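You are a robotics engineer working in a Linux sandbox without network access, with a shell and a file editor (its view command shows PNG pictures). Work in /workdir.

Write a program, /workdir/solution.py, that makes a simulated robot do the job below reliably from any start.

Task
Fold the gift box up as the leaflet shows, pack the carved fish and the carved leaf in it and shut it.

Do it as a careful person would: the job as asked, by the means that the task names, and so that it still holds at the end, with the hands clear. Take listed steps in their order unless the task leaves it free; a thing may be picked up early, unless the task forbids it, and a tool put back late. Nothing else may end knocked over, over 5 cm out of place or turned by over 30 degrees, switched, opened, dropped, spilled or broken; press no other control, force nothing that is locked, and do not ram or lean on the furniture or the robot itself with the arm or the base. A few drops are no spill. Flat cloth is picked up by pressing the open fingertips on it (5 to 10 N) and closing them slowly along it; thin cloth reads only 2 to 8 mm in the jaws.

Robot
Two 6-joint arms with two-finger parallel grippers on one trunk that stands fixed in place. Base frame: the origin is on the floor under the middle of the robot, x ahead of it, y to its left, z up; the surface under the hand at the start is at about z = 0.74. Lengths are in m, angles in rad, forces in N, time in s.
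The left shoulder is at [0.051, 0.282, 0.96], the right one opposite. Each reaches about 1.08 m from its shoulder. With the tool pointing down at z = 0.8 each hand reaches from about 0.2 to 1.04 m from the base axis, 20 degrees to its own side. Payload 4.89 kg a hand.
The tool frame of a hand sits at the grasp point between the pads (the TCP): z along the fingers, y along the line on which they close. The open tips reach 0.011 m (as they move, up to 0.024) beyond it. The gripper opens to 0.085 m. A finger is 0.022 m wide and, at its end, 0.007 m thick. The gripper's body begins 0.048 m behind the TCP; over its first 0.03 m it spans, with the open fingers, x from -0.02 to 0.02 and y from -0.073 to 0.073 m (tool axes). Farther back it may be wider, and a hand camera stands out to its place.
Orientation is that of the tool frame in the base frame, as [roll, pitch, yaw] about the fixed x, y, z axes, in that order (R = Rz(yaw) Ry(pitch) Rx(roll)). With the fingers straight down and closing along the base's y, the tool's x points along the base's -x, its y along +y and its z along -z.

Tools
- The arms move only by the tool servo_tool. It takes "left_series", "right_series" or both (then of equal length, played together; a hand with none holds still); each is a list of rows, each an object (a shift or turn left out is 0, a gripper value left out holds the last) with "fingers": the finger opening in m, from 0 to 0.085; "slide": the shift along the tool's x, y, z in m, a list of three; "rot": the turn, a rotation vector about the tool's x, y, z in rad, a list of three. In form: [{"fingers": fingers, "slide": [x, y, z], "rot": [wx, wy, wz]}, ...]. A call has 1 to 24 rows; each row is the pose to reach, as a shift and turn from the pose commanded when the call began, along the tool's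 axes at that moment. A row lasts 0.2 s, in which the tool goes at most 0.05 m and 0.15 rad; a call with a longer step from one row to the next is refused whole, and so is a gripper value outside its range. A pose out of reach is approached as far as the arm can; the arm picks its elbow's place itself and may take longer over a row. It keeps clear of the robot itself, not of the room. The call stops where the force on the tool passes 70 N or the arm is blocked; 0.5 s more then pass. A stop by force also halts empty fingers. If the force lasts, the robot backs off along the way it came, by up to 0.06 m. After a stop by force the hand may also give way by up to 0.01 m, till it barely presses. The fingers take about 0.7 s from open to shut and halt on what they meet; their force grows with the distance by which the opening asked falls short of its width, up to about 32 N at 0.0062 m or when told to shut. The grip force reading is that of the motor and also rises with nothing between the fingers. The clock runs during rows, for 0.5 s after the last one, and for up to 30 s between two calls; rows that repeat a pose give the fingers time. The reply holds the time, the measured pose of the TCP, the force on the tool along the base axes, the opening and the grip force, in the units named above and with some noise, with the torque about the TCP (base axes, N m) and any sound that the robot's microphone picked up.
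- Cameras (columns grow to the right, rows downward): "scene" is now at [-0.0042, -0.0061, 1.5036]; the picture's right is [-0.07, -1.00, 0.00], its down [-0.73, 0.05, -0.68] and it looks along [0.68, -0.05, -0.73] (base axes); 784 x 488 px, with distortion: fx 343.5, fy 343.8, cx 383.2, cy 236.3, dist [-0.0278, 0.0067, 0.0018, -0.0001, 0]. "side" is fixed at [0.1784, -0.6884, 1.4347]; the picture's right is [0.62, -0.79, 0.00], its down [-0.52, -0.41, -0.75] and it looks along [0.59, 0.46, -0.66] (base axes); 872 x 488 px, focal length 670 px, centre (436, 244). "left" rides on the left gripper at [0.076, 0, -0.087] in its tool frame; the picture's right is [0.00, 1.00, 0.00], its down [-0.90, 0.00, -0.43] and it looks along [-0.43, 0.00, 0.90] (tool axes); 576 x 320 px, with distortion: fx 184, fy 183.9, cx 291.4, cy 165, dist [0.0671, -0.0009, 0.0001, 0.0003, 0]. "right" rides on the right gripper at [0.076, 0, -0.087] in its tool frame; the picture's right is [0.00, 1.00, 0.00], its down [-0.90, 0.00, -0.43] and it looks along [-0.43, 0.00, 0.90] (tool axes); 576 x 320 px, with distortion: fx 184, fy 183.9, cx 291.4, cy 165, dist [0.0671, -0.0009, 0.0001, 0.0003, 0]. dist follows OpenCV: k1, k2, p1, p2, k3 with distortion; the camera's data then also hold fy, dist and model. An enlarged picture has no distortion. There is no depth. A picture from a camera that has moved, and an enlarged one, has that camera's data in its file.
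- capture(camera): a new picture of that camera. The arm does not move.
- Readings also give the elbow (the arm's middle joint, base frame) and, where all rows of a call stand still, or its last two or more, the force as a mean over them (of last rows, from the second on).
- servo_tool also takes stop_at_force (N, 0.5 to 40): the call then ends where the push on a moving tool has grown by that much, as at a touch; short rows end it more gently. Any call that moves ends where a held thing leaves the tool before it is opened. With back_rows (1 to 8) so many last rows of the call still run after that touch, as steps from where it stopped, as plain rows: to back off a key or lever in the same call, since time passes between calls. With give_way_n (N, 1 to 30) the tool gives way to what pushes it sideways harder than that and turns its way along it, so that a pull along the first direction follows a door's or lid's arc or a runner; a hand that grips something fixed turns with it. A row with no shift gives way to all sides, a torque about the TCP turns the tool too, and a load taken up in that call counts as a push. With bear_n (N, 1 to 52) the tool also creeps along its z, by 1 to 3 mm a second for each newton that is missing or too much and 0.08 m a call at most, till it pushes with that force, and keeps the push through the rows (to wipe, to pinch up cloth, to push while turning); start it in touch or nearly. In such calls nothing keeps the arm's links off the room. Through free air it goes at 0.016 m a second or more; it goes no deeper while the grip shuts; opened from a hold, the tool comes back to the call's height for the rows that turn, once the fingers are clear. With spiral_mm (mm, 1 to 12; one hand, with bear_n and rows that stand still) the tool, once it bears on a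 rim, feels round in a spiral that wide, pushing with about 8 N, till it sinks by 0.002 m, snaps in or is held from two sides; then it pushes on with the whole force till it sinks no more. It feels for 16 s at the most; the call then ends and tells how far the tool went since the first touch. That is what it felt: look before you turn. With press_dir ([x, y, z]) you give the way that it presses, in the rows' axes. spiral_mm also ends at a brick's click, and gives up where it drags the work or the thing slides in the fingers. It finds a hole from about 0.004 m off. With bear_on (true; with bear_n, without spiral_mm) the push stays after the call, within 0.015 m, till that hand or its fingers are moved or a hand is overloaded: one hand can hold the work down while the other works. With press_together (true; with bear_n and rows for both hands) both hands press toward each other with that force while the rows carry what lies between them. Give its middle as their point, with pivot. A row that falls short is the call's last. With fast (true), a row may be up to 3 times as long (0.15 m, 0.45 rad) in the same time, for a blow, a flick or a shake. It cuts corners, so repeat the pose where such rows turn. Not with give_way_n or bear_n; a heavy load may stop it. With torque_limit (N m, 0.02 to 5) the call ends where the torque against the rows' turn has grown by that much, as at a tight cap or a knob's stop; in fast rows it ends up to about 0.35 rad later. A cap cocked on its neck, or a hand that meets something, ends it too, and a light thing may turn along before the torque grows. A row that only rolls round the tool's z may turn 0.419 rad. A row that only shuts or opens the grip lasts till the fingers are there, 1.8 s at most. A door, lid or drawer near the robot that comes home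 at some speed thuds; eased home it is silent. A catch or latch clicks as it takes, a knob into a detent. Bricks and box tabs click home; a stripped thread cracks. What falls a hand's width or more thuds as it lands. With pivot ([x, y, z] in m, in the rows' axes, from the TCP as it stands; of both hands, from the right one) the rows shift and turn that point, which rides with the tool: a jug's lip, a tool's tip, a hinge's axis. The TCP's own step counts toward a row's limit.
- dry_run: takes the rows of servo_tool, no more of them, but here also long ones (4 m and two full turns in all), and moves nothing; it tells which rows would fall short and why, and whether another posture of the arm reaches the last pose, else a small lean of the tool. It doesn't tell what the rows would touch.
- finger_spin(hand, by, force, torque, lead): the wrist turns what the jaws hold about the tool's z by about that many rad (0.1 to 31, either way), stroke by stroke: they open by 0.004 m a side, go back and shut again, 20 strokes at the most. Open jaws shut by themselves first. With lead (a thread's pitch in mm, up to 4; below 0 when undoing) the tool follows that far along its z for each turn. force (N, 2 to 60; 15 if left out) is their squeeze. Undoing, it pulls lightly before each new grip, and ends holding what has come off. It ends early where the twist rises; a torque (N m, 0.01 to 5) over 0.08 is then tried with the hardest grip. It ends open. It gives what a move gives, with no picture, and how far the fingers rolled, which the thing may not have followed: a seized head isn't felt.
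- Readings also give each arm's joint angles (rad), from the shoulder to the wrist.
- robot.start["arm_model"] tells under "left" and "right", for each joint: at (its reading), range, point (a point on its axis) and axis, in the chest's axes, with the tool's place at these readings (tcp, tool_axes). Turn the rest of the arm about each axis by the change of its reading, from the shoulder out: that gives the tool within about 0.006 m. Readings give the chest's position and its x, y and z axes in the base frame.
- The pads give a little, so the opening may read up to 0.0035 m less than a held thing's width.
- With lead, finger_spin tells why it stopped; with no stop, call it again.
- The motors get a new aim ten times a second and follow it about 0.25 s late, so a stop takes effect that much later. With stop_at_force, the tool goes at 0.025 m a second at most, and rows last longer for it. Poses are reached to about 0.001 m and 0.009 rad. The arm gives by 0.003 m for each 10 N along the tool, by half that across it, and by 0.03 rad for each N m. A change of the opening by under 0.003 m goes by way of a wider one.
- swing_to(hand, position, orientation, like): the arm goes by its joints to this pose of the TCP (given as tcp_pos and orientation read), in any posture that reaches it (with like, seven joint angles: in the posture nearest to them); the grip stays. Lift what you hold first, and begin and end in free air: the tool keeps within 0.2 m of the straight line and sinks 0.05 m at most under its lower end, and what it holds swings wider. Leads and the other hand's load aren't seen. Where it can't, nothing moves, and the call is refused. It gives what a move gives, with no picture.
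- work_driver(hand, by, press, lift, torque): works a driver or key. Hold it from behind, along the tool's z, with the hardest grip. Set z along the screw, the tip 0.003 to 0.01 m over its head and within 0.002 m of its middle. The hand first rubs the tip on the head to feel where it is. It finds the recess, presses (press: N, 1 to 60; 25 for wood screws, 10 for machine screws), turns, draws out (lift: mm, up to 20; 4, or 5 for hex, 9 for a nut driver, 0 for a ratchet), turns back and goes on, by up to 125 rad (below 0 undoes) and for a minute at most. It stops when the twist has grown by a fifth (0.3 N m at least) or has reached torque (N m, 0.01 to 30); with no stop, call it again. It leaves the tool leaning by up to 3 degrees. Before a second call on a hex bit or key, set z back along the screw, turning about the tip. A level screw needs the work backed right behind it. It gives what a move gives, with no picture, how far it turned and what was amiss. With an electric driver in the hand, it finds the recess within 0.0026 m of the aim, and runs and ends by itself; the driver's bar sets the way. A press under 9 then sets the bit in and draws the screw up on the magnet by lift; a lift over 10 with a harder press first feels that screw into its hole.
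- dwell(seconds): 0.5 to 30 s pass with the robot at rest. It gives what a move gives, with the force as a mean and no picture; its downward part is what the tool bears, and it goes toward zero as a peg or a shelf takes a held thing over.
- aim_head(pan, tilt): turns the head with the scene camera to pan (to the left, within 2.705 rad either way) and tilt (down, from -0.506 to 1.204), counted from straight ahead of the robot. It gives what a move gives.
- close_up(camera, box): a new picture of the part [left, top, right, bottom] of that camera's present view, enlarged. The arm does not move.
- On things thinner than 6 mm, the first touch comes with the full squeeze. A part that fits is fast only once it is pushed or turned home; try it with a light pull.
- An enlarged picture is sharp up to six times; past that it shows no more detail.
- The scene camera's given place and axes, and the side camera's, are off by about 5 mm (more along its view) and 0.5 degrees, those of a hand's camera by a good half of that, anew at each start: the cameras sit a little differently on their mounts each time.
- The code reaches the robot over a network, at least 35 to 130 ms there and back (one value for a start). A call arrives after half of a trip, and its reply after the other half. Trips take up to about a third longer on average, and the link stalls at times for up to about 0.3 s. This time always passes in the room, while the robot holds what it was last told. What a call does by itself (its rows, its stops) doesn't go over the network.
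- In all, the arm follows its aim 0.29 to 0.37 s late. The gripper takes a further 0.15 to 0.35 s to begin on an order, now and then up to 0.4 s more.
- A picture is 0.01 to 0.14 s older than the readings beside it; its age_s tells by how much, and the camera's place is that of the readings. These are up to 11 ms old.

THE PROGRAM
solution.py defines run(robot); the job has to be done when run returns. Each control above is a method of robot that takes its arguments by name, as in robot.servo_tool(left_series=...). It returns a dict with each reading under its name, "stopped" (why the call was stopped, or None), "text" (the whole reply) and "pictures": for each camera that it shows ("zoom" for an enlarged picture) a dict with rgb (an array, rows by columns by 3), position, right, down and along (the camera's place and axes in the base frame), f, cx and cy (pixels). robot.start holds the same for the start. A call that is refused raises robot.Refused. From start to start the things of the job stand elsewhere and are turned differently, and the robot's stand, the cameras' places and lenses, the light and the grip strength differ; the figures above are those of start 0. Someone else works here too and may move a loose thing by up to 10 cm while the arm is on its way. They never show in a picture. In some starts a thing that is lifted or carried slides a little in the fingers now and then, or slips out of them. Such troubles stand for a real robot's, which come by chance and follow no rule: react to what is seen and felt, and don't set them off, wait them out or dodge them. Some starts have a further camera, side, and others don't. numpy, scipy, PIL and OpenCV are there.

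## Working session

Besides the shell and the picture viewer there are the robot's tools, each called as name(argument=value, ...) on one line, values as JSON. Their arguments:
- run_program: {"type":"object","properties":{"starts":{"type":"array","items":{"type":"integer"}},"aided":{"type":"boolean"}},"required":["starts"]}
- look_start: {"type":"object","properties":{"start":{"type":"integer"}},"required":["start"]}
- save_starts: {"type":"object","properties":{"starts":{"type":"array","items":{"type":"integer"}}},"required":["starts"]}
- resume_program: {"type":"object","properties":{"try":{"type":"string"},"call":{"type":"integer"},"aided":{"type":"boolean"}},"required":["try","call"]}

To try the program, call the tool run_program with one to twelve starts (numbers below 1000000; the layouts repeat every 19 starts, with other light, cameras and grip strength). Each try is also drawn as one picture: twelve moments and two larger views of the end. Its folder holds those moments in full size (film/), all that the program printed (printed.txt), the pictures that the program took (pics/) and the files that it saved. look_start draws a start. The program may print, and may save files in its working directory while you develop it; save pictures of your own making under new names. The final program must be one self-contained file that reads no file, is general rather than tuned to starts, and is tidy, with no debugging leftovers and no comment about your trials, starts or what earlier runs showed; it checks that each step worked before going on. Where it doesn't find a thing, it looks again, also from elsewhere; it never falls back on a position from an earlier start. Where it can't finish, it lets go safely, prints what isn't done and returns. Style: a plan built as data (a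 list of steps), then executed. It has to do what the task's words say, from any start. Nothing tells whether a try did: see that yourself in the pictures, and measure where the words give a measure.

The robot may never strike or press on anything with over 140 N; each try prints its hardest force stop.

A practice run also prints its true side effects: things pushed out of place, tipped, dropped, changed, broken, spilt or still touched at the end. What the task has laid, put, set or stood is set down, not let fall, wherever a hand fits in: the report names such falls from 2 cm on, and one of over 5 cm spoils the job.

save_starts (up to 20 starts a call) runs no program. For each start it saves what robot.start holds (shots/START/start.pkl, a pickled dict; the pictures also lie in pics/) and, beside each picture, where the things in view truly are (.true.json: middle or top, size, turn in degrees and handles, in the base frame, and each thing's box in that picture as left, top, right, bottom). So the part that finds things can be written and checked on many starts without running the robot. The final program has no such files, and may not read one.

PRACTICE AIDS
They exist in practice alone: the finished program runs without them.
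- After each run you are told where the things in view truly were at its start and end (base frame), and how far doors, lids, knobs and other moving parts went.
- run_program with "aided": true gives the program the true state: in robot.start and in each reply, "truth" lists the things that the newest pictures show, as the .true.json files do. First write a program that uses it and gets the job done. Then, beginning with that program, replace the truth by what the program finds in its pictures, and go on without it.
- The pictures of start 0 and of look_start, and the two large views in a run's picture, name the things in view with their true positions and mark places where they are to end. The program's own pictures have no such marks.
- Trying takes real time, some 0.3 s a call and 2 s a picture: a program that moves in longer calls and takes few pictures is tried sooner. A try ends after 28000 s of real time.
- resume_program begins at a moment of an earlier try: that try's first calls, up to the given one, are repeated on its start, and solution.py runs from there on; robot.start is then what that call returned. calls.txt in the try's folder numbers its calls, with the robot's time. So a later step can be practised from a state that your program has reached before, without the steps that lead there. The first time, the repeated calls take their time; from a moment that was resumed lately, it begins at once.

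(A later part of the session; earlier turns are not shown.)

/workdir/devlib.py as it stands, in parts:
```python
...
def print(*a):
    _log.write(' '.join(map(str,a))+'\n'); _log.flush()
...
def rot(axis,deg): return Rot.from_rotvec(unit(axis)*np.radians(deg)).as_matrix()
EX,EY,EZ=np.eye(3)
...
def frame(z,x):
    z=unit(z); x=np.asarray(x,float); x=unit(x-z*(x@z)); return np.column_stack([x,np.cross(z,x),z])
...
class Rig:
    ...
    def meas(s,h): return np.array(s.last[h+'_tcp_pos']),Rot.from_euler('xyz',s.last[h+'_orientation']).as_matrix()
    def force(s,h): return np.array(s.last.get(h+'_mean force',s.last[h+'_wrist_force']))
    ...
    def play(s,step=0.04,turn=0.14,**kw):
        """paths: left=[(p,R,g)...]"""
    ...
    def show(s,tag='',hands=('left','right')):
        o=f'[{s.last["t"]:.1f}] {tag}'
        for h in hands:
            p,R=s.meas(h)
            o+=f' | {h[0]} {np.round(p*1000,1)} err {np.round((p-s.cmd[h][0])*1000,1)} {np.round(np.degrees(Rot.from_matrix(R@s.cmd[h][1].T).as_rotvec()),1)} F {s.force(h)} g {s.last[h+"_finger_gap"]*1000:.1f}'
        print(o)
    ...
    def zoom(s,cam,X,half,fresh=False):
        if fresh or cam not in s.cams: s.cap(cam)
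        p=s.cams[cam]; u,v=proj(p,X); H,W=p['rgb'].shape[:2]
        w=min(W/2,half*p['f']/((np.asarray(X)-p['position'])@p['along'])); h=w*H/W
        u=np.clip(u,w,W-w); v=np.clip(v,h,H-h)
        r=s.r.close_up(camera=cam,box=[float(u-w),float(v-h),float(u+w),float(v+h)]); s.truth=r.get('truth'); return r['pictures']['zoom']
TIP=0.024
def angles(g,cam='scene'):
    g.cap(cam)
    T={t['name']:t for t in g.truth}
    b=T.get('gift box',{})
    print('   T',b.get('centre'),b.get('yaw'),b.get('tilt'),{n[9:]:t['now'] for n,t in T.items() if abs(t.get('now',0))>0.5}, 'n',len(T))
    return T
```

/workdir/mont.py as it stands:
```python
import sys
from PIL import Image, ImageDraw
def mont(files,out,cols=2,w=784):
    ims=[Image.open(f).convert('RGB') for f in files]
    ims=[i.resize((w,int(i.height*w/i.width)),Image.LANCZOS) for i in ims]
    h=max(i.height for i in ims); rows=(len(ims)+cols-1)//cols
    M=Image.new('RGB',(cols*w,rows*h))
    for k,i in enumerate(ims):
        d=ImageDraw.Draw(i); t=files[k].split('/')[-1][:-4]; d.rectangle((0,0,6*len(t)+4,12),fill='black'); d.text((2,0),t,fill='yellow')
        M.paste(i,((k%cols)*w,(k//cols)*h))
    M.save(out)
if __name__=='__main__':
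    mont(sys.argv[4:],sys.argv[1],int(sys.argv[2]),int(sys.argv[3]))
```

run_program(starts=[18], aided=true)

```text
start 18: the program ran to its end; ended at 108 s after 49 calls; force stops 0; side effects: gift box is still touched; picture: runs/005_start18/film.png
truly, at the start (base frame, m): gift box middle [0.725, 0.017, 0.741], turned -83.0 degrees; carved fish middle [0.627, 0.278, 0.758], turned -104.0 degrees; gift box inside top [0.726, 0.018, 0.743], turned -83.0 degrees; carved leaf middle [0.709, 0.258, 0.758], turned -104.0 degrees; order board middle [0.668, 0.267, 0.744], turned -104.0 degrees; duster middle [0.686, 0.499, 0.758], its own corners [[0.747, 0.561, 0.741], [0.788, 0.443, 0.753], [0.56, 0.438, 0.741], [0.644, 0.606, 0.741]], 34% lying open; gift box left side middle [0.711, 0.126, 0.741], turned to 0.0 degrees (shut 90.0, open 0.0); gift box right front ear middle [0.647, -0.102, 0.741], turned to -0.0 degrees (shut 90.0, open 0.0); orange t-shirt middle [0.891, 0.477, 0.783], its own corners (two of the hem, then the upper outer ends) [[0.9, 0.383, 0.744], [0.874, 0.487, 0.742], [1.019, 0.397, 0.752], [0.825, 0.412, 0.741]], the middle of its top edge [0.924, 0.587, 0.744], 12% lying open; gift box left front ear middle [0.62, 0.114, 0.741], turned to -0.0 degrees (shut 90.0, open 0.0); gift box inner wall middle [0.585, 0.0, 0.741], turned to 0.0 degrees (shut 90.0, open 0.0); gift box wall top middle [0.61, 0.003, 0.741], turned to -0.0 degrees (shut 90.0, open 0.0); gift box left back ear middle [0.799, 0.136, 0.741], turned to 0.0 degrees (shut 90.0, open 0.0); gift box front wall middle [0.636, 0.006, 0.741], turned to -0.0 degrees (shut 90.0, open 0.0); gift box right side middle [0.738, -0.091, 0.741], turned to 0.0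 degrees (shut 90.0, open 0.0); gift box left lid wing middle [0.887, 0.137, 0.741], turned to 0.0 degrees (shut 90.0, open 0.0)
truly, at the end (base frame, m): gift box middle [0.726, 0.017, 0.741], turned -83.0 degrees; carved fish middle [0.627, 0.278, 0.758], turned -104.0 degrees; gift box inside top [0.727, 0.018, 0.743], turned -83.0 degrees; carved leaf middle [0.709, 0.258, 0.758], turned -104.0 degrees; gift box right side middle [0.739, -0.091, 0.742], turned to 0.5 degrees (shut 90.0, open 0.0); gift box left side middle [0.712, 0.126, 0.742], turned to 0.0 degrees (shut 90.0, open 0.0); gift box back wall middle [0.814, 0.029, 0.741], turned to 0.0 degrees (shut 90.0, open 0.0); gift box front wall middle [0.637, 0.006, 0.741], turned to 0.0 degrees (shut 90.0, open 0.0); gift box right front ear middle [0.648, -0.102, 0.742], turned to -0.0 degrees (shut 90.0, open 0.0); gift box right back ear middle [0.827, -0.079, 0.742], turned to 0.0 degrees (shut 90.0, open 0.0); gift box left back ear middle [0.8, 0.137, 0.742], turned to 0.0 degrees (shut 90.0, open 0.0); gift box left front ear middle [0.621, 0.114, 0.742], turned to -0.0 degrees (shut 90.0, open 0.0); gift box wall top middle [0.611, 0.003, 0.742], turned to -0.0 degrees (shut 90.0, open 0.0); gift box inner wall middle [0.586, 0.0, 0.742], turned to -0.0 degrees (shut 90.0, open 0.0); gift box lid middle [0.898, 0.039, 0.742], turned to -0.0 degrees (shut 90.0, open 0.0); gift box left lid wing middle [0.888, 0.138, 0.741], turned to 0.0 degrees (shut 90.0, open 0.0)
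truly, parts that move: gift box left side turns from 90 (shut) to 0 (open) degrees: 0 at the start, 0 to 0 on the way, 0 at the end; gift box right front ear turns from 90 (shut) to 0 (open) degrees: -0 at the start, -0 to -0 on the way, -0 at the end; gift box left front ear turns from 90 (shut) to 0 (open) degrees: -0 at the start, -0 to -0 on the way, -0 at the end; gift box inner wall turns from 90 (shut) to 0 (open) degrees: 0 at the start, 0 to 0 on the way, -0 at the end; gift box wall top turns from 90 (shut) to 0 (open) degrees: -0 at the start, -0 to -0 on the way, -0 at the end; gift box left back ear turns from 90 (shut) to 0 (open) degrees: 0 at the start, 0 to 0 on the way, 0 at the end; gift box front wall turns from 90 (shut) to 0 (open) degrees: -0 at the start, -0 to -0 on the way, 0 at the end; gift box right side turns from 90 (shut) to 0 (open) degrees: 0 at the start, 0 to 4.1 on the way, 0.5 at the end
```

```bash
cd /workdir; cat $(ls -d runs/* | tail -1)/log.txt
```

```text
[3.9]  | l [720.   56.8 776.6] err [-0.1 -0.1  0.2] [0.  0.1 0.1] F [ 0.   0.2 -0.2] g 0.4 | r [ 743.  -130.2  771.3] err [-0.2  0.7 -0.7] [-0.2  0.1  0.2] F [ 0.  -0.5  0. ] g 0.0
[6.2] hold | l [720.3  56.9 768.6] err [0.2 0.  4.2] [-0.  -0.1  0. ] F [-2.78  0.46 10.51] g 0.4 | r [ 743.1 -130.5  765. ] err [-0.1  0.4  0.2] [-0.2 -0.1  0.2] F [ 0.02 -0.34  0.17] g 0.0
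[8.2] edge 132 | l [720.3  56.9 768.6] err [0.2 0.  4.2] [-0.  -0.1  0. ] F [-2.71  0.42 10.51] g 0.4 | r [ 742.3 -124.4  764.9] err [-0.1  0.5  0.1] [-0.2 -0.1  0.2] F [-0.01 -0.03 -0.15] g 0.0
[9.7] edge 131 | l [720.3  56.9 768.6] err [0.2 0.  4.2] [-0.  -0.1  0. ] F [-2.85  0.33 10.7 ] g 0.4 | r [ 742.1 -124.   765.1] err [-0.2 -0.1  0.3] [-0.3 -0.1  0.2] F [ 0.89 -1.73 -0.21] g 0.0
[11.2] edge 130 | l [720.5  57.  768.6] err [0.4 0.1 4.2] [-0.  -0.1  0.2] F [-2.33  0.72 10.31] g 0.4 | r [ 742.4 -123.5  765.2] err [ 0.2 -0.6  0.4] [-0.3  0.1  0.2] F [-0.47 -3.31 -0.54] g 0.0
[13.5] arc 5 | l [720.5  57.  768.6] err [0.4 0.1 4.2] [-0.  -0.1  0. ] F [-2.55  0.91 10.84] g 0.4 | r [ 742.5 -123.4  768.5] err [ 0.3 -0.5 -0.1] [-0.4 -0.1  0.1] F [ 1.22 -3.2  -1.2 ] g 0.0
   T [0.725, 0.017, 0.741] -83.0 0 {'right side': 4.1} n 16
[16.0] arc 10 | l [720.5  57.  768.6] err [0.4 0.1 4.2] [-0.  -0.1  0. ] F [-2.34  0.87 10.76] g 0.4 | r [ 742.4 -122.3  772.9] err [0.3 0.3 0.5] [-0.2  0.   0.1] F [-0.12  0.12  0.  ] g 0.0
   T [0.725, 0.017, 0.741] -83.0 0 {'right side': 0.6} n 16
[18.4] arc 20 | l [720.5  57.  768.6] err [0.4 0.1 4.2] [-0.  -0.1  0. ] F [-2.39  1.14 10.77] g 0.4 | r [ 742.4 -120.   779.7] err [0.5 0.9 0. ] [-0.2  0.   0.1] F [ 0.06 -0.08  0.3 ] g 0.0
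   T [0.725, 0.017, 0.741] -83.0 0 {'right side': 0.6} n 16
[20.8] arc 30 | l [720.6  57.  768.6] err [0.5 0.1 4.2] [-0.  -0.1  0. ] F [-1.9   0.78 10.71] g 0.4 | r [ 741.4 -118.   786.5] err [-0.2 -0.1 -0. ] [-0.2  0.   0.1] F [ 0.01 -0.19  0.06] g 0.0
   T [0.725, 0.017, 0.741] -83.0 0 {'right side': 0.6} n 16
[23.2] arc 50 | l [720.6  57.  768.6] err [0.5 0.1 4.2] [-0.  -0.1  0. ] F [-1.94  0.79 10.78] g 0.4 | r [ 740.5 -108.6  798.2] err [0.1 0.1 0.1] [-0.2  0.   0.1] F [-0.14 -0.25 -0.1 ] g 0.0
   T [0.725, 0.017, 0.741] -83.0 0 {'right side': 0.6} n 16
[24.4]  | l [720.6  57.  768.6] err [0.5 0.1 4.2] [-0.  -0.1  0. ] F [-2.   1.3 11.9] g 0.4 | r [ 744.9 -142.4  813.7] err [ 0.3  0.4 -0.3] [-0.1  0.   0.1] F [ 0.1 -1.4  0.6] g 0.0
   T [0.725, 0.017, 0.741] -83.0 0 {'right side': 0.6} n 16
   T [0.725, 0.017, 0.741] -83.0 0 {'right side': 0.6} n 16
[36.5]  | l [720.7  57.  768.6] err [0.6 0.1 4.2] [-0.  -0.2  0.1] F [-2.2  1.2 11.4] g 0.4 | r [ 741.7 -117.3  768.8] err [0.1 0.7 0.8] [-0.2  0.   0.1] F [ 0.8 -0.2 -0.7] g 0.0
[39.0] push 60 | l [720.7  57.  768.6] err [0.6 0.1 4.2] [-0.  -0.2  0.1] F [-1.62  0.53 10.27] g 0.4 | r [739.  -93.8 788.1] err [0.4 0.3 0.6] [-0.2  0.   0.1] F [ 0.08 -0.27 -0.04] g 0.0
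   T [0.725, 0.017, 0.741] -83.0 0 {'right side': 0.6} n 16
   T [0.725, 0.017, 0.741] -83.0 0 {'right side': 0.6} n 16
[43.4] push 75 | l [720.7  57.  768.6] err [0.6 0.1 4.2] [-0.  -0.2  0.1] F [-1.4   0.28 10.36] g 0.4 | r [738.  -87.1 788.1] err [0.2 0.1 0.6] [-0.2  0.   0.1] F [ 0.01 -0.09  0.1 ] g 0.0
   T [0.725, 0.017, 0.741] -83.0 0 {'right side': 0.6} n 16
   T [0.725, 0.017, 0.741] -83.0 0 {'right side': 0.6} n 16
[48.3] push 90 | l [720.7  57.  768.6] err [0.6 0.1 4.2] [-0.  -0.2  0.1] F [-1.56  0.44 10.47] g 0.4 | r [737.3 -80.9 787.5] err [0.2 0.4 0. ] [-0.2  0.   0.1] F [-0.09  0.03 -0.07] g 0.0
   T [0.725, 0.017, 0.741] -83.0 0 {'right side': 0.6} n 16
   T [0.725, 0.017, 0.741] -83.0 0 {'right side': 0.6} n 16
[53.3] push 110 | l [720.8  57.  768.6] err [0.7 0.1 4.2] [-0.  -0.2  0.1] F [-1.5   0.34 10.46] g 0.4 | r [736.1 -73.2 787.9] err [-0.   0.2  0.4] [-0.2  0.   0.1] F [-0.07 -0.13 -0.1 ] g 0.0
   T [0.725, 0.017, 0.741] -83.0 0 {'right side': 0.6} n 16
   T [0.725, 0.017, 0.741] -83.0 0 {'right side': 0.6} n 16
[58.5] push 130 | l [720.8  57.  768.6] err [0.7 0.1 4.2] [-0.  -0.2  0.1] F [-1.4   0.6  10.21] g 0.4 | r [735.3 -63.4 788.1] err [ 0.4 -0.   0.6] [ 0.  -0.   0.1] F [-0.23  0.08  0.2 ] g 0.0
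   T [0.726, 0.017, 0.741] -83.0 0 {'right side': 0.6} n 16
   T [0.726, 0.017, 0.741] -83.0 0 {'right side': 0.6} n 16
[64.4] push 150 | l [720.8  57.  768.6] err [0.7 0.1 4.2] [-0.  -0.2  0.1] F [-1.07  0.47 10.29] g 0.4 | r [732.7 -45.5 788.4] err [ 0.1 -0.6  0.9] [ 0.  -0.   0.1] F [-0.16  0.07  0.06] g 0.0
   T [0.726, 0.017, 0.741] -83.0 0 {'right side': 0.6} n 16
   T [0.726, 0.017, 0.741] -83.0 0 {'right side': 0.6} n 16
   T [0.726, 0.017, 0.741] -83.0 0 {'right side': 0.6} n 16
   T [0.726, 0.017, 0.741] -83.0 0 {} n 16
```

```bash
cd /workdir; cat > e2.py <<'E'
def run(robot):
    g=Rig(robot); t0=time.time()
    T={t['name']:t for t in robot.start['truth']}
    c=np.array(T['gift box']['centre']); c[2]=0.74; B=rot(EZ,T['gift box']['yaw'])
    W=lambda x,y,z: c+B@np.array([x,y,z])/1000
    RL=B@rot(EY,-25)@frame(-EZ,-EX); RR=B@frame(-EZ,EX)
    L=lambda x,y,z:(W(x,y,z)-RL@np.array([0.011,0,TIP]),RL,0)
    Rr=lambda x,y,z:(W(x,y,z)-RR@np.array([-0.011,0,TIP]),RR,0)
    g.play(left=[L(-40,0,100),L(-40,0,10)],right=[Rr(138,0,100),Rr(138,0,8)])
    g.play(left=[L(-40,0,-8)]*3,right=[Rr(135,0,0.5)]*3,step=0.004); g.show('hold')
    g.play(right=[Rr(127.5,0,0.5)]*3,step=0.002); g.show(f'edge')
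    r=127.5-86.5
    print(time.time()-t0)
    for a0,a1 in((0,10),(10,25),(25,50)):
        g.play(right=[Rr(86.5+r*np.cos(a)+1.5*np.sin(a),0,0.5+r*np.sin(a)) for a in np.radians(list(np.linspace(a0,a1,6)[1:])+[a1]*3)]); g.show(f'arc {a1}')
        print(time.time()-t0)
        T=angles(g,'side')
        print(time.time()-t0)
        if T['gift box right side']['now']<3: return
    g.zoom('scene',W(80,0,20),0.12)
    g.play(right=[Rr(150,0,50)])
    angles(g,'side')
    g.play(right=[Rr(140,0,1.5),Rr(125,0,1.5)]); g.show()
    for a in (70,90,110,130,150):
        h=22 if a<140 else 18
        g.play(right=[Rr(86.5+h/np.tan(np.radians(a))+1.5/np.sin(np.radians(a)),0,1.5+h)]*5,step=0.012); g.show(f'push {a}',['right'])
        T=angles(g,'side')
        if T['gift box right side']['now']<3: return
        g.play(right=[Rr(130,0,23)],step=0.03)
        angles(g,'side')
    robot.dwell(seconds=10); angles(g,'side')
    print(time.time()-t0)
    robot.dwell(seconds=20); print(time.time()-t0); angles(g,'side')
E
cat devlib.py e2.py > solution.py
```

```text
(no output)
```

run_program(starts=[18], aided=true)

```text
start 18: the program ran to its end; ended at 13 s after 7 calls; force stops 0; side effects: gift box is still touched; picture: runs/006_start18/film.png
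truly, at the start (base frame, m): gift box middle [0.725, 0.017, 0.741], turned -83.0 degrees; carved fish middle [0.627, 0.278, 0.758], turned -104.0 degrees; gift box inside top [0.726, 0.018, 0.743], turned -83.0 degrees; carved leaf middle [0.709, 0.258, 0.758], turned -104.0 degrees; order board middle [0.668, 0.267, 0.744], turned -104.0 degrees; duster middle [0.686, 0.499, 0.758], its own corners [[0.747, 0.561, 0.741], [0.788, 0.443, 0.753], [0.56, 0.438, 0.741], [0.644, 0.606, 0.741]], 34% lying open; gift box left side middle [0.711, 0.126, 0.741], turned to 0.0 degrees (shut 90.0, open 0.0); gift box right front ear middle [0.647, -0.102, 0.741], turned to -0.0 degrees (shut 90.0, open 0.0); orange t-shirt middle [0.891, 0.477, 0.783], its own corners (two of the hem, then the upper outer ends) [[0.9, 0.383, 0.744], [0.874, 0.487, 0.742], [1.019, 0.397, 0.752], [0.825, 0.412, 0.741]], the middle of its top edge [0.924, 0.587, 0.744], 12% lying open; gift box left front ear middle [0.62, 0.114, 0.741], turned to -0.0 degrees (shut 90.0, open 0.0); gift box inner wall middle [0.585, 0.0, 0.741], turned to 0.0 degrees (shut 90.0, open 0.0); gift box wall top middle [0.61, 0.003, 0.741], turned to -0.0 degrees (shut 90.0, open 0.0); gift box left back ear middle [0.799, 0.136, 0.741], turned to 0.0 degrees (shut 90.0, open 0.0); gift box front wall middle [0.636, 0.006, 0.741], turned to -0.0 degrees (shut 90.0, open 0.0); gift box right side middle [0.738, -0.091, 0.741], turned to 0.0 degrees (shut 90.0, open 0.0); gift box left lid wing middle [0.887, 0.137, 0.741], turned to 0.0 degrees (shut 90.0, open 0.0)
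truly, at the end (base frame, m): gift box middle [0.725, 0.018, 0.741], turned -83.0 degrees; carved fish middle [0.627, 0.278, 0.758], turned -104.0 degrees; gift box inside top [0.727, 0.018, 0.743], turned -83.0 degrees; carved leaf middle [0.709, 0.258, 0.758], turned -104.0 degrees; gift box right side middle [0.738, -0.091, 0.741], turned to 0.0 degrees (shut 90.0, open 0.0); gift box left side middle [0.711, 0.126, 0.741], turned to 0.1 degrees (shut 90.0, open 0.0); gift box back wall middle [0.813, 0.029, 0.741], turned to 0.1 degrees (shut 90.0, open 0.0); gift box right back ear middle [0.826, -0.079, 0.741], turned to 0.0 degrees (shut 90.0, open 0.0); gift box front wall middle [0.636, 0.006, 0.741], turned to 0.0 degrees (shut 90.0, open 0.0); gift box right front ear middle [0.647, -0.102, 0.742], turned to -0.0 degrees (shut 90.0, open 0.0); gift box left back ear middle [0.799, 0.137, 0.742], turned to 0.1 degrees (shut 90.0, open 0.0); gift box left front ear middle [0.62, 0.114, 0.742], turned to 0.0 degrees (shut 90.0, open 0.0); gift box wall top middle [0.611, 0.003, 0.742], turned to -0.0 degrees (shut 90.0, open 0.0); gift box inner wall middle [0.585, 0.0, 0.742], turned to -0.0 degrees (shut 90.0, open 0.0); gift box lid middle [0.897, 0.039, 0.742], turned to -0.0 degrees (shut 90.0, open 0.0); gift box right lid wing middle [0.912, -0.058, 0.742], turned to -0.0 degrees (shut 90.0, open 0.0)
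truly, parts that move: gift box left side turns from 90 (shut) to 0 (open) degrees: 0 at the start, 0 to 0.1 on the way, 0.1 at the end; gift box right front ear turns from 90 (shut) to 0 (open) degrees: -0 at the start, -0 to -0 on the way, -0 at the end; gift box left front ear turns from 90 (shut) to 0 (open) degrees: -0 at the start, -0 to -0 on the way, 0 at the end; gift box inner wall turns from 90 (shut) to 0 (open) degrees: 0 at the start, 0 to 0 on the way, -0 at the end; gift box wall top turns from 90 (shut) to 0 (open) degrees: -0 at the start, -0 to -0 on the way, -0 at the end; gift box left back ear turns from 90 (shut) to 0 (open) degrees: 0 at the start, 0 to 0.1 on the way, 0.1 at the end; gift box front wall turns from 90 (shut) to 0 (open) degrees: -0 at the start, -0 to -0 on the way, 0 at the end; gift box right side turns from 90 (shut) to 0 (open) degrees: 0 at the start, 0 to 7.9 on the way, 0 at the end
```

```bash
cd /workdir; cat $(ls -d runs/* | tail -1)/log.txt
```

```text
[6.1] hold | l [720.2  56.6 768.4] err [ 0.1 -0.3 10. ] [-0.2 -0.2  0.1] F [-5.92  0.89 21.21] g 0.4 | r [ 742.9 -127.2  764.5] err [0.1 0.7 0. ] [-0.2 -0.3 -0.1] F [ 0.04 -0.36  0.18] g 0.0
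[8.0] edge | l [720.2  56.6 768.4] err [ 0.1 -0.3 10. ] [-0.2 -0.2  0.1] F [-5.73  1.17 21.11] g 0.4 | r [ 742.6 -123.6  765.5] err [ 0.7 -3.1  1. ] [-0.6 -0.4 -0.1] F [ 1.22 -8.72  1.15] g 0.0
14.333958387374878
[10.3] arc 10 | l [720.4  56.8 768.4] err [ 0.3 -0.1 10. ] [-0.2 -0.2  0.1] F [-6.04  1.15 21.97] g 0.4 | r [ 742.5 -122.8  771.4] err [ 0.7 -2.7 -0.2] [-0.6 -0.4 -0.2] F [ 1.78 -7.97 -1.2 ] g 0.0
19.213539123535156
   T [0.725, 0.018, 0.741] -83.0 0 {'right side': 7.9} n 16
21.374876260757446
[12.8] arc 25 | l [720.4  56.9 768.4] err [ 0.3  0.  10. ] [-0.2 -0.2  0.1] F [-5.71  1.09 21.64] g 0.4 | r [ 741.7 -117.2  782.3] err [0.2 0.1 0.5] [-0.1 -0.3 -0.1] F [0.21 0.15 0.04] g 0.0
25.3761146068573
   T [0.725, 0.018, 0.741] -83.0 0 {} n 16
29.247453927993774
```

```bash
cd /workdir; cat > e2.py <<'E'
def run(robot):
    g=Rig(robot); t0=time.time()
    T={t['name']:t for t in robot.start['truth']}
    c=np.array(T['gift box']['centre']); c[2]=0.74; B=rot(EZ,T['gift box']['yaw'])
    W=lambda x,y,z: c+B@np.array([x,y,z])/1000
    RL=B@rot(EY,-25)@frame(-EZ,-EX)
    L=lambda x,y,z:(W(x,y,z)-RL@np.array([0.011,0,TIP]),RL,0)
    def Rr(x,y,z,t=0):
        RR=B@rot(EY,t)@frame(-EZ,EX)
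        return (W(x,y,z)-RR@np.array([-0.011,0,TIP]),RR,0)
    def st(tag):
        p,R=g.meas('right'); q=B.T@(p+R@np.array([-0.011,0,TIP])-c)*1000; F=B.T@g.force('right')
        d=np.array([q[0]-86.5,q[2]-1.5]); r=np.linalg.norm(d); d/=r
        print(tag,'tip',q.round(1),'r %.1f a %.1f'%(r,np.degrees(np.arctan2(d[1],d[0]))),'Fr %.2f Ft %.2f Fy %.2f M %.3f'%(F[0]*d[0]+F[2]*d[1],F[0]*d[1]-F[2]*d[0],F[1],r/1000*(F[0]*d[1]-F[2]*d[0])))
        return np.linalg.norm(F)
    g.play(left=[L(-40,0,100),L(-40,0,10)],right=[Rr(138,0,100),Rr(138,0,8)])
    g.play(left=[L(-40,0,-11)]*3,right=[Rr(135,0,-1)]*3,step=0.004); g.show('hold')
    for x0,k in ((127.5,0),(127.5,1),(124,0)):
        g.play(right=[Rr(135,0,-1),Rr(x0,0,-1.5),Rr(x0,0,-1.5),Rr(x0,0,-1.5)],step=0.003); st(f'edge {x0} {k}')
        r=x0-86.5; ok=True
        for a0,a1 in((0,8),(8,13),(13,18),(18,24),(24,32),(32,42),(42,55)):
            g.play(right=[Rr(86.5+r*np.cos(a)+1.5*np.sin(a),0,r*np.sin(a),k*min(25,np.degrees(a))) for a in np.radians(list(np.linspace(a0,a1,4)[1:])+[a1]*3)])
            if st(f'arc {a1}')<0.8: ok=False; break
        if ok: break
        g.play(right=[Rr(138,0,8)])
    if not ok: return
    angles(g,'side')
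    g.zoom('scene',W(80,0,20),0.12)
    g.play(right=[Rr(150,0,30)])
    angles(g,'side')
    g.play(right=[Rr(140,0,1.5),Rr(130,0,1.5)]); g.show()
    for a in (70,90,110,130,150):
        h=22 if a<140 else 18
        g.play(right=[Rr(115,0,8)]*(a==70)+[Rr(86.5+h/np.tan(np.radians(a))+1.5/np.sin(np.radians(a)),0,1.5+h)]*5,step=0.012); st(f'push {a}')
        T=angles(g,'side')
        if T['gift box right side']['now']<3: return
        g.play(right=[Rr(135,0,20)],step=0.03)
        angles(g,'side')
    robot.dwell(seconds=10); angles(g,'side')
    print(time.time()-t0)
    robot.dwell(seconds=20); print(time.time()-t0); angles(g,'side')
E
cat devlib.py e2.py > solution.py
```

```text
(no output)
```

run_program(starts=[18], aided=true)

```text
start 18: the program ran to its end; ended at 99 s after 51 calls; force stops 0; side effects: gift box is still touched; picture: runs/007_start18/film.png
truly, at the start (base frame, m): gift box middle [0.725, 0.017, 0.741], turned -83.0 degrees; carved fish middle [0.627, 0.278, 0.758], turned -104.0 degrees; gift box inside top [0.726, 0.018, 0.743], turned -83.0 degrees; carved leaf middle [0.709, 0.258, 0.758], turned -104.0 degrees; order board middle [0.668, 0.267, 0.744], turned -104.0 degrees; duster middle [0.686, 0.499, 0.758], its own corners [[0.747, 0.561, 0.741], [0.788, 0.443, 0.753], [0.56, 0.438, 0.741], [0.644, 0.606, 0.741]], 34% lying open; gift box left side middle [0.711, 0.126, 0.741], turned to 0.0 degrees (shut 90.0, open 0.0); gift box right front ear middle [0.647, -0.102, 0.741], turned to -0.0 degrees (shut 90.0, open 0.0); orange t-shirt middle [0.891, 0.477, 0.783], its own corners (two of the hem, then the upper outer ends) [[0.9, 0.383, 0.744], [0.874, 0.487, 0.742], [1.019, 0.397, 0.752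], [0.825, 0.412, 0.741]], the middle of its top edge [0.924, 0.587, 0.744], 12% lying open; gift box left front ear middle [0.62, 0.114, 0.741], turned to -0.0 degrees (shut 90.0, open 0.0); gift box inner wall middle [0.585, 0.0, 0.741], turned to 0.0 degrees (shut 90.0, open 0.0); gift box wall top middle [0.61, 0.003, 0.741], turned to -0.0 degrees (shut 90.0, open 0.0); gift box left back ear middle [0.799, 0.136, 0.741], turned to 0.0 degrees (shut 90.0, open 0.0); gift box front wall middle [0.636, 0.006, 0.741], turned to -0.0 degrees (shut 90.0, open 0.0); gift box right side middle [0.738, -0.091, 0.741], turned to 0.0 degrees (shut 90.0, open 0.0); gift box left lid wing middle [0.887, 0.137, 0.741], turned to 0.0 degrees (shut 90.0, open 0.0)
truly, at the end (base frame, m): gift box middle [0.726, 0.019, 0.741], turned -83.0 degrees; carved fish middle [0.627, 0.278, 0.758], turned -104.0 degrees; gift box inside top [0.728, 0.019, 0.743], turned -83.0 degrees; carved leaf middle [0.709, 0.258, 0.758], turned -104.0 degrees; gift box right side middle [0.738, -0.073, 0.763], turned to 74.2 degrees (shut 90.0, open 0.0); gift box left side middle [0.713, 0.127, 0.742], turned to 0.1 degrees (shut 90.0, open 0.0); gift box back wall middle [0.815, 0.03, 0.741], turned to 0.1 degrees (shut 90.0, open 0.0); gift box front wall middle [0.638, 0.008, 0.742], turned to 0.0 degrees (shut 90.0, open 0.0); gift box right front ear middle [0.647, -0.084, 0.763], turned to 0.2 degrees (shut 90.0, open 0.0); gift box right back ear middle [0.826, -0.062, 0.763], turned to 0.1 degrees (shut 90.0, open 0.0); gift box left back ear middle [0.801, 0.138, 0.742], turned to 0.1 degrees (shut 90.0, open 0.0); gift box left front ear middle [0.622, 0.116, 0.742], turned to 0.0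 degrees (shut 90.0, open 0.0); gift box wall top middle [0.612, 0.005, 0.742], turned to -0.0 degrees (shut 90.0, open 0.0); gift box inner wall middle [0.587, 0.001, 0.742], turned to -0.0 degrees (shut 90.0, open 0.0); gift box lid middle [0.898, 0.04, 0.742], turned to -0.1 degrees (shut 90.0, open 0.0); gift box left lid wing middle [0.889, 0.138, 0.742], turned to 0.0 degrees (shut 90.0, open 0.0)
truly, parts that move: gift box left side turns from 90 (shut) to 0 (open) degrees: 0 at the start, 0 to 0.1 on the way, 0.1 at the end; gift box right front ear turns from 90 (shut) to 0 (open) degrees: -0 at the start, -13.8 to 0.2 on the way, 0.2 at the end; gift box left front ear turns from 90 (shut) to 0 (open) degrees: -0 at the start, -0 to -0 on the way, 0 at the end; gift box inner wall turns from 90 (shut) to 0 (open) degrees: 0 at the start, 0 to 0 on the way, -0 at the end; gift box wall top turns from 90 (shut) to 0 (open) degrees: -0 at the start, -0 to -0 on the way, -0 at the end; gift box left back ear turns from 90 (shut) to 0 (open) degrees: 0 at the start, 0 to 0.1 on the way, 0.1 at the end; gift box front wall turns from 90 (shut) to 0 (open) degrees: -0 at the start, -0 to -0 on the way, 0 at the end; gift box right side turns from 90 (shut) to 0 (open) degrees: 0 at the start, 0 to 141.2 on the way, 74.2 at the end
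```

```bash
cd /workdir; cat $(ls -d runs/* | tail -1)/log.txt
```

```text
[7.2] hold | l [720.2  56.6 768.4] err [ 0.1 -0.3 13. ] [-0.3 -0.3  0.1] F [-7.63  0.98 27.55] g 0.4 | r [ 743.2 -128.1  763.9] err [ 0.4 -0.2  0.9] [-0.2 -0.3  0. ] F [-0.54 -0.44  1.17] g 0.0
edge 127.5 0 tip [131.    1.2  -0.3] r 44.5 a -2.3 Fr 7.47 Ft -3.43 Fy -0.11 M -0.153
arc 8 tip [130.4   1.2   4.9] r 44.0 a 4.4 Fr 8.46 Ft 1.68 Fy 1.55 M 0.074
arc 13 tip [130.    1.1   8.1] r 44.0 a 8.6 Fr 8.15 Ft 2.91 Fy 1.55 M 0.128
arc 18 tip [129.3   1.2  11.5] r 44.0 a 13.2 Fr 7.39 Ft 3.73 Fy 0.82 M 0.164
arc 24 tip [124.8   0.3  17. ] r 41.3 a 22.1 Fr -0.27 Ft 0.06 Fy 0.07 M 0.003
edge 127.5 1 tip [130.6   0.9  -0.1] r 44.2 a -2.0 Fr 7.96 Ft -4.38 Fy -2.46 M -0.193
arc 8 tip [130.1   0.7   4.8] r 43.8 a 4.3 Fr 6.19 Ft 1.87 Fy -0.70 M 0.082
arc 13 tip [129.7   1.    8.4] r 43.8 a 9.1 Fr 7.25 Ft 2.82 Fy 0.93 M 0.123
arc 18 tip [129.1   0.5  11.8] r 43.8 a 13.6 Fr 7.93 Ft 3.85 Fy -0.24 M 0.168
arc 24 tip [124.3   0.4  16.9] r 40.8 a 22.1 Fr 0.22 Ft -0.19 Fy -0.05 M -0.008
edge 124 0 tip [130.1   1.4  -0.1] r 43.6 a -2.1 Fr 14.07 Ft -4.53 Fy -2.07 M -0.198
arc 8 tip [129.3   1.3   3.9] r 42.9 a 3.3 Fr 13.74 Ft 1.24 Fy 1.27 M 0.053
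arc 13 tip [128.8   1.2   7.2] r 42.7 a 7.7 Fr 13.31 Ft 2.52 Fy 1.46 M 0.108
arc 18 tip [128.1   1.1  10.7] r 42.6 a 12.5 Fr 12.84 Ft 3.79 Fy 1.00 M 0.161
arc 24 tip [127.    1.1  14.2] r 42.4 a 17.5 Fr 14.06 Ft 3.93 Fy 0.55 M 0.167
arc 32 tip [124.6   1.1  20.4] r 42.5 a 26.5 Fr 13.40 Ft 4.41 Fy 0.80 M 0.188
arc 42 tip [120.6   1.1  27. ] r 42.6 a 36.8 Fr 13.20 Ft 4.24 Fy 0.18 M 0.180
arc 55 tip [114.    1.1  34.8] r 43.2 a 50.4 Fr 15.35 Ft 3.90 Fy -1.42 M 0.169
   T [0.726, 0.019, 0.741] -83.0 0 {'right side': 50.4} n 16
   T [0.726, 0.019, 0.741] -83.0 0 {'right side': 22.2} n 16
[48.0]  | l [721.6  58.4 768.6] err [ 1.5  1.5 13.2] [-0.  -0.5  0.1] F [-5.   4.8 26.4] g 0.4 | r [ 742.7 -122.8  765. ] err [ 0.5  0.1 -0.5] [-0.   0.1 -0. ] F [ 0.   1.2 -0.3] g 0.0
push 70 tip [97.   0.4 22.5] r 23.5 a 63.5 Fr 0.12 Ft 2.92 Fy -0.11 M 0.068
   T [0.726, 0.019, 0.741] -83.0 0 {'right side': 75.2} n 16
   T [0.726, 0.019, 0.741] -83.0 0 {'right side': 37.3} n 16
push 90 tip [87.6  0.2 23.3] r 21.8 a 87.2 Fr 1.39 Ft 2.76 Fy 0.23 M 0.060
   T [0.726, 0.019, 0.741] -83.0 0 {'right side': 87.7} n 16
   T [0.726, 0.019, 0.741] -83.0 0 {'right side': 44.1} n 16
push 110 tip [81.2 -0.  22.7] r 21.9 a 104.0 Fr -1.18 Ft 5.42 Fy 0.06 M 0.119
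   T [0.726, 0.019, 0.741] -83.0 0 {'right side': 101.6} n 16
   T [0.726, 0.019, 0.741] -83.0 0 {'right side': 51.5} n 16
push 130 tip [70.7 -0.1 23.4] r 27.0 a 125.9 Fr -2.21 Ft 4.22 Fy -0.14 M 0.114
   T [0.726, 0.019, 0.741] -83.0 0 {'right side': 125.1} n 16
   T [0.726, 0.019, 0.741] -83.0 0 {'right side': 65.0} n 16
push 150 tip [61.3  1.5 21.5] r 32.2 a 141.5 Fr -6.30 Ft 10.92 Fy 0.22 M 0.351
   T [0.726, 0.019, 0.741] -83.0 0 {'right side': 141.2, 'right back ear': -13.8, 'right front ear': -13.8} n 16
   T [0.726, 0.019, 0.741] -83.0 0 {'right side': 74.2} n 16
   T [0.726, 0.019, 0.741] -83.0 0 {'right side': 74.2} n 16
164.03351306915283
186.79457592964172
   T [0.726, 0.019, 0.741] -83.0 0 {'right side': 74.2} n 16
```

```bash
cd /workdir
mkdir -p src; cat > src/a_base.py <<'E'
"""Fold the gift box as its leaflet shows, pack the carved fish and leaf, and shut it.

Lengths are in mm and angles in degrees; they are converted where the robot is called.
The box frame has its origin on the table under the middle of the box's floor, with x
toward its right side, y toward its lid and z up.
"""
from collections import namedtuple

import cv2
import numpy as np
from scipy import ndimage, optimize
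from scipy.spatial.transform import Rotation

EX, EY, EZ = np.eye(3)
HANDS = ("left", "right")
SIGN = {"left": -1, "right": 1}
OTHER = {"left": "right", "right": "left"}

PAD_HALF = 11.0         # half the width of a fingertip
PAD_THICK = 7.0
FULL_GAP = 85.0
STIFFNESS = 2.1         # N for each mm by which a hand is kept from its aim

Pose = namedtuple("Pose", "p R gap")


class StepFailed(Exception):
    """A step did not have the result that it should have."""


# ---------------------------------------------------------------- geometry

def unit(v):
    return np.asarray(v, float) / np.linalg.norm(v)


def turn(axis, degrees):
    return Rotation.from_rotvec(unit(axis) * np.radians(degrees)).as_matrix()


def sin(degrees):
    return np.sin(np.radians(degrees))


def cos(degrees):
    return np.cos(np.radians(degrees))


def wrap(degrees):
    return (degrees + 180) % 360 - 180


def span(first, last, step):
    """Evenly spaced values from first to last, at most step apart."""
    return np.linspace(first, last, int(np.ceil(abs(last - first) / step)) + 1)


def pointing_down(heading):
    """Tool axes with the fingers straight down and the hand camera toward heading."""
    return turn(EZ, heading) @ np.diag([1.0, -1.0, -1.0])


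def tip_reach(gap):
    """How far the fingertips stand beyond the TCP; they swing on links as they open."""
    return np.sqrt(57.5 ** 2 - (gap / 2 - 5.7) ** 2) - 33.1


def tip_pose(point, R, gap=0.0, corner=(0.0, 0.0)):
    """The pose that puts a point of the fingertips' end plane (tool x, y) at point."""
    return Pose(np.asarray(point, float) - R @ [corner[0], corner[1], tip_reach(gap)], R, gap)


class Frame:
    """An upright frame: a place and a turn about the vertical."""

    def __init__(self, origin, yaw):
        self.origin, self.yaw, self.R = np.array(origin, float), float(yaw), turn(EZ, yaw)

    def world(self, points):
        return self.origin + np.asarray(points, float) @ self.R.T

    def local(self, points):
        return (np.asarray(points, float) - self.origin) @ self.R

    def shifted(self, by):
        return Frame(self.world(by), self.yaw)

    def pose(self, point, R, gap=0.0, corner=(0.0, 0.0)):
        return tip_pose(self.world(point), self.R @ R, gap, corner)


# ---------------------------------------------------------------- arms

class Arms:
    """Plays absolute poses through servo_tool and keeps the newest readings."""

    def __init__(self, robot):
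        self.robot = robot
        self.reply = robot.start
        self.heard = ""
        self.aim = {hand: self.measured(hand) for hand in HANDS}

    def measured(self, hand):
        R = Rotation.from_euler("xyz", self.reply[hand + "_orientation"]).as_matrix()
        return Pose(1000 * np.array(self.reply[hand + "_tcp_pos"]), R, min(self.gap(hand), FULL_GAP))

    def gap(self, hand):
        return 1000 * self.reply[hand + "_finger_gap"]

    def tip(self, hand, corner=(0.0, 0.0)):
        pose = self.measured(hand)
        return pose.p + pose.R @ [corner[0], corner[1], tip_reach(pose.gap)]

    def force(self, hand):
        return np.array(self.reply.get(hand + "_mean force", self.reply[hand + "_wrist_force"]))

    def move(self, hand, poses, **options):
        self.move_both({hand: poses}, **options)

    def move_both(self, paths, step=40.0, settle=0):
        """Go through the poses, at most step mm a row, then stand still for settle rows."""
        rows = self._rows(paths, step)
        rows += rows[-1:] * settle
        calls = int(np.ceil(len(rows) / 24))
        for part in np.array_split(np.arange(len(rows)), calls):
            series = {hand + "_series": [self._relative(hand, rows[i][hand]) for i in part] for hand in paths}
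            self.reply = self.robot.servo_tool(**series)
            self.aim.update(rows[part[-1]])
            self.heard += self.reply["text"]
            if self.reply["stopped"]:
                for hand in paths:
                    self.aim[hand] = self.measured(hand)._replace(gap=self.aim[hand].gap)
                raise StepFailed("a move was stopped: " + self.reply["stopped"])

    def set_gap(self, hand, gap, settle=0):
        self.move(hand, [self.aim[hand]._replace(gap=gap)], settle=settle)

    def raised(self, hand, by):
        return self.aim[hand]._replace(p=self.aim[hand].p + by * EZ)

    def _rows(self, paths, step):
        rows, last = [], {hand: self.aim[hand] for hand in paths}
        for i in range(max(map(len, paths.values()))):
            goal = {hand: path[min(i, len(path) - 1)] for hand, path in paths.items()}
            shift = {hand: goal[hand].p - last[hand].p for hand in paths}
            spin = {hand: Rotation.from_matrix(goal[hand].R @ last[hand].R.T).as_rotvec() for hand in paths}
            count = max(1, *(int(np.ceil(max(np.linalg.norm(shift[hand]) / step,
                                             np.linalg.norm(spin[hand]) / 0.145))) for hand in paths))
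            for part in np.arange(1, count + 1) / count:
                rows.append({hand: Pose(last[hand].p + part * shift[hand],
                                        Rotation.from_rotvec(part * spin[hand]).as_matrix() @ last[hand].R,
                                        goal[hand].gap) for hand in paths})
            last = goal
        return rows

    def _relative(self, hand, pose):
        aim = self.aim[hand]
        return {"slide": ((pose.p - aim.p) @ aim.R / 1000).tolist(),
                "rot": Rotation.from_matrix(aim.R.T @ pose.R).as_rotvec().tolist(),
                "fingers": float(np.clip(pose.gap, 0, FULL_GAP)) / 1000}


E
cat > src/d_fold.py <<'E'
# ---------------------------------------------------------------- folding

MID = 1.5               # height of the creases of the floor
SIDE_X, WALL_Y, EAR_Y, WALL = 86.5, 66.5, 63.3, 45.0


def outward(hand):
    """Fingers down and closing along the box's y, the camera on the hand's own side."""
    return pointing_down(90 - 90 * SIGN[hand])


def hold_floor(job, hand, x=40.0, y=0.0):
    """Press the box's floor on the table with shut fingers that lean out of the other hand's way."""
    arms, s = job.arms, SIGN[hand]
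    R = turn(EY, 25 * s) @ outward(hand)

    def at(z):
        return job.box.pose((s * x, y, z), R, 0, (PAD_HALF, 0))
    arms.move(hand, [at(70), at(8)])
    arms.move(hand, [at(-12)], step=5, settle=2)
    if arms.force(hand)[2] < 18:
        raise StepFailed("the floor of the box is not held down")


def lift_off(job, hand):
    job.arms.move(hand, [job.arms.raised(hand, 20), job.arms.raised(hand, 85)])


def raise_side(job, hand):
    arms, s = job.arms, SIGN[hand]
    corner = (-PAD_HALF, 0)

    def at(x, z):
        return job.box.pose((s * x, 0, z), outward(hand), 0, corner)

    def arc(radius, angle):
        return at(SIDE_X + radius * cos(angle) + MID * sin(angle), MID + radius * sin(angle) - MID * cos(angle))
    arms.move(hand, [at(139, 70), at(139, 6)])
    arms.move(hand, [at(138, -1), at(124, -1.5)], step=3.5, settle=2)
    note(job, 'edge', hand, corner)
    arms.move(hand, [arc(37.5, a) for a in span(0, 60, 6)], settle=2)
    note(job, '60', hand, corner)
    arms.move(hand, [arc(np.interp(a, (60, 100, 135), (37.5, 39, 42)), a) for a in span(68, 138, 8)], settle=2)
    note(job, '135', hand, corner, look=True)
    arms.move(hand, [at(75, 50), at(80, 70)], step=12)


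def fold_ear(job, hand, end, shut=0):
    """end is -1 for the front ear and 1 for the back one."""
    arms, s = job.arms, SIGN[hand]
    R = pointing_down(-90)

    def at(x, y, z, gap=60):
        return job.box.pose((s * x, end * y, z), R, gap)
    arms.move(hand, [at(152, 98, 70), at(152, 98, 20)])
    arms.move(hand, [at(102, 98, 20), at(90, 85, 20), at(90, 48, 20)], step=12, settle=2)
    note(job, 'swept', hand, look=True)
    arms.move(hand, [at(82, 42, 18, 30)], settle=4)
    note(job, '30', hand)
    arms.move(hand, [at(88 - max(shut, 5) / 2, 42, 18, shut)], settle=4)
    note(job, 'pinched', hand, look=True)
    arms.move(hand, [at(85, 42, 18, 40)], settle=3)
    arms.move(hand, [at(90, 48, 22, 60), at(90, 80, 22), at(90, 85, 70)], step=20)


E
cat > src/z_main.py <<'E'
class Job:
    def __init__(self, robot):
        self.robot = robot
        self.arms = Arms(robot)
        self.box = None


PLAN = [
    ("find", true_box, ()),
    ("hold", hold_floor, ("left",)),
    ("right side", raise_side, ("right",)),
    ("hold", hold_floor, ("right",)),
    ("lift", lift_off, ("left",)),
    ("left side", raise_side, ("left",)),
    ("left back ear", fold_ear, ("left", 1, 0)),
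    ("left front ear", fold_ear, ("left", -1, 14)),
]
E
cat > dev_head.py <<'E'
import pickle, base64, time, traceback
np.set_printoptions(precision=1,suppress=True,linewidth=200)
_log=open('log.txt','w')
def print(*a):
    _log.write(' '.join(map(str,a))+'\n'); _log.flush()
SHORT={'left side':'LS','right side':'RS','left front ear':'LFE','right front ear':'RFE','left back ear':'LBE','right back ear':'RBE','front wall':'FW','wall top':'WT','inner wall':'IW','back wall':'BW','lid':'LID','lid flap':'FLAP','left lid wing':'LW','right lid wing':'RW'}
SKIP=('t:','left_tcp','right_tcp','left_ori','right_ori','left_wrist_force:','right_wrist_force:','left_ft','right_ft','left_fi','right_fi','left_j','right_j','left_e','right_e','chest','head','left joints','right joints','left_mean','right_mean')
class Spy:
    def __init__(s,r,n=0): s._r=r; s.n=n; s.start=r.start; s.Refused=r.Refused; s.truth=r.start.get('truth'); s.cams={k:{a:b for a,b in v.items()} for k,v in r.start.get('pictures',{}).items()}
    def __getattr__(s,k):
        f=getattr(s._r,k)
        def call(**kw):
            s.n+=1; r=f(**kw)
            if r.get('truth'): s.truth=r['truth']
            s.cams.update(r.get('pictures',{}))
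            ex=[l[:230] for l in r['text'].split('\n') if l and not l.startswith(SKIP)]
            if ex and k not in('close_up','capture'): print('   >>',s.n,ex)
            return r
        return call
def _proj(p,X):
    d=np.asarray(X)/1000-p['position']; z=d@p['along']; return p['cx']+p['f']*(d@p['right'])/z,p['cy']+p['f']*(d@p['down'])/z,z
SIZE={'scene':(784,488),'side':(872,488),'left':(576,320),'right':(576,320)}
def snap(job,cam,X=(0,0,30),half=190,tag=''):
    r=job.robot
    if cam in HANDS: im=r.capture(camera=cam)['pictures'][cam]['rgb'][::-1,::-1]
    else:
        if cam not in r.cams: r.capture(camera=cam)
        u,v,z=_proj(r.cams[cam],job.box.world(X)); W,H=SIZE[cam]; w=min(W/2,half/1000*r.cams[cam]['f']/z); h=w*H/W
        u=np.clip(u,w,W-w); v=np.clip(v,h,H-h)
        im=r.close_up(camera=cam,box=[float(u-w),float(v-h),float(u+w),float(v+h)])['pictures']['zoom']['rgb']
    cv2.imwrite(f's{r.n:03d}_{cam}_{tag.replace(" ","_")}.png',im[:,:,::-1])
def truth_line(job):
    T={t['name']:t for t in job.robot.truth or []}
    if 'gift box' not in T or job.box is None: return ''
    b=T['gift box']
    return f"box{job.box.local(1000*np.array(b['centre'])).round().astype(int)} {wrap(b['yaw']-job.box.yaw):.0f}/{b.get('tilt')} "+' '.join(f"{v}{T['gift box '+k]['now']:.0f}" for k,v in SHORT.items() if abs(T.get('gift box '+k,{}).get('now',0))>1)
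def note(job,tag,hand=None,corner=(0,0),look=False,pic=()):
    a=job.arms
    for cam in pic: snap(job,cam,tag=tag)
    if (look or pic) and LOOK: job.robot.capture(camera=look if isinstance(look,str) else 'scene')
    o=f"[{job.robot.n} {a.reply['t']:.0f}s] {tag}:"
    for h in ([hand] if isinstance(hand,str) else hand or []): o+=f" {h[0]} tip{job.box.local(a.tip(h,corner))} F{a.force(h)@job.box.R} g{a.gap(h):.1f}"
    print(o,truth_line(job))
def true_box(job):
    T={t['name']:t for t in job.robot.truth}; c=1000*np.array(T['gift box']['centre']); c[2]=740
    job.box=Frame(c,T['gift box']['yaw'])
E
cat > dev_tail.py <<'E'
def _save(job,i):
    d={k:v for k,v in job.__dict__.items() if k not in('robot','arms','eyes')}
    enc=lambda v:('F',v.origin,v.yaw) if isinstance(v,Frame) else v
    pickle.dump({'n':job.robot.n,'job':{k:enc(v) for k,v in d.items()},'aim':{h:tuple(p) for h,p in job.arms.aim.items()},'reply':{k:v for k,v in job.arms.reply.items() if k!='pictures'}},open(f'state{i:02d}.pkl','wb'))
def run(robot):
    t0=time.time()
    if STATE:
        st=pickle.loads(base64.b64decode(STATE)); spy=Spy(robot,st['n']); spy.start={**st['reply'],**robot.start}; job=Job(spy)
        for k,v in st['job'].items(): setattr(job,k,Frame(v[1],v[2]) if isinstance(v,tuple) and len(v)==3 and isinstance(v[0],str) and v[0]=='F' else v)
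        job.arms.aim={h:Pose(*p) for h,p in st['aim'].items()}
    else: job=Job(Spy(robot))
    for i,(name,f,args) in list(enumerate(PLAN))[FIRST:LAST]:
        try: f(job,*args)
        except Exception as e:
            print('FAILED',name,traceback.format_exc()[-500:]); note(job,'failed',HANDS,pic=['scene','side']); break
        note(job,f'== {i} {name} done ({time.time()-t0:.0f})'); _save(job,i+1)
    else: note(job,'end',pic=['scene','side'])
E
cat > build.py <<'E'
"""build.py final | build.py dev [LAST] | build.py res RUN FIRST [LAST]   (env LOOK=0 drops truth pictures)"""
import sys,glob,base64,pickle,os
parts=[open(f).read() for f in sorted(glob.glob('src/*.py'))]
m=sys.argv[1]
if m=='final': open('solution.py','w').write(''.join(parts)); sys.exit()
state='';first=0;last=None
if m=='dev' and len(sys.argv)>2: last=int(sys.argv[2])
if m=='res':
    run=glob.glob(f'runs/{sys.argv[2]}*')[0]; first=int(sys.argv[3]); last=int(sys.argv[4]) if len(sys.argv)>4 else None
    b=open(f'{run}/state{first:02d}.pkl','rb').read(); state=base64.b64encode(b).decode(); print('resume',run,'call',pickle.loads(b)['n'])
cfg=f'STATE={state!r}\nFIRST={first}\nLAST={last}\nLOOK={os.environ.get("LOOK","1")}\n'
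open('solution.py','w').write(parts[0]+cfg+open('dev_head.py').read()+''.join(parts[1:])+open('dev_tail.py').read())
compile(open('solution.py').read(),'s','exec')
E
cat > L <<'E'
#!/bin/bash
cd /workdir; d=$(ls -d runs/* | tail -1); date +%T; echo $d; cat $d/log.txt; f=$(ls $d/s[0-9]*.png 2>/dev/null); [ -n "$f" ] && python3 mont.py pics/a.png ${1:-2} ${2:-700} $f
E
chmod +x L; python3 build.py dev
```

```text
(no output)
```

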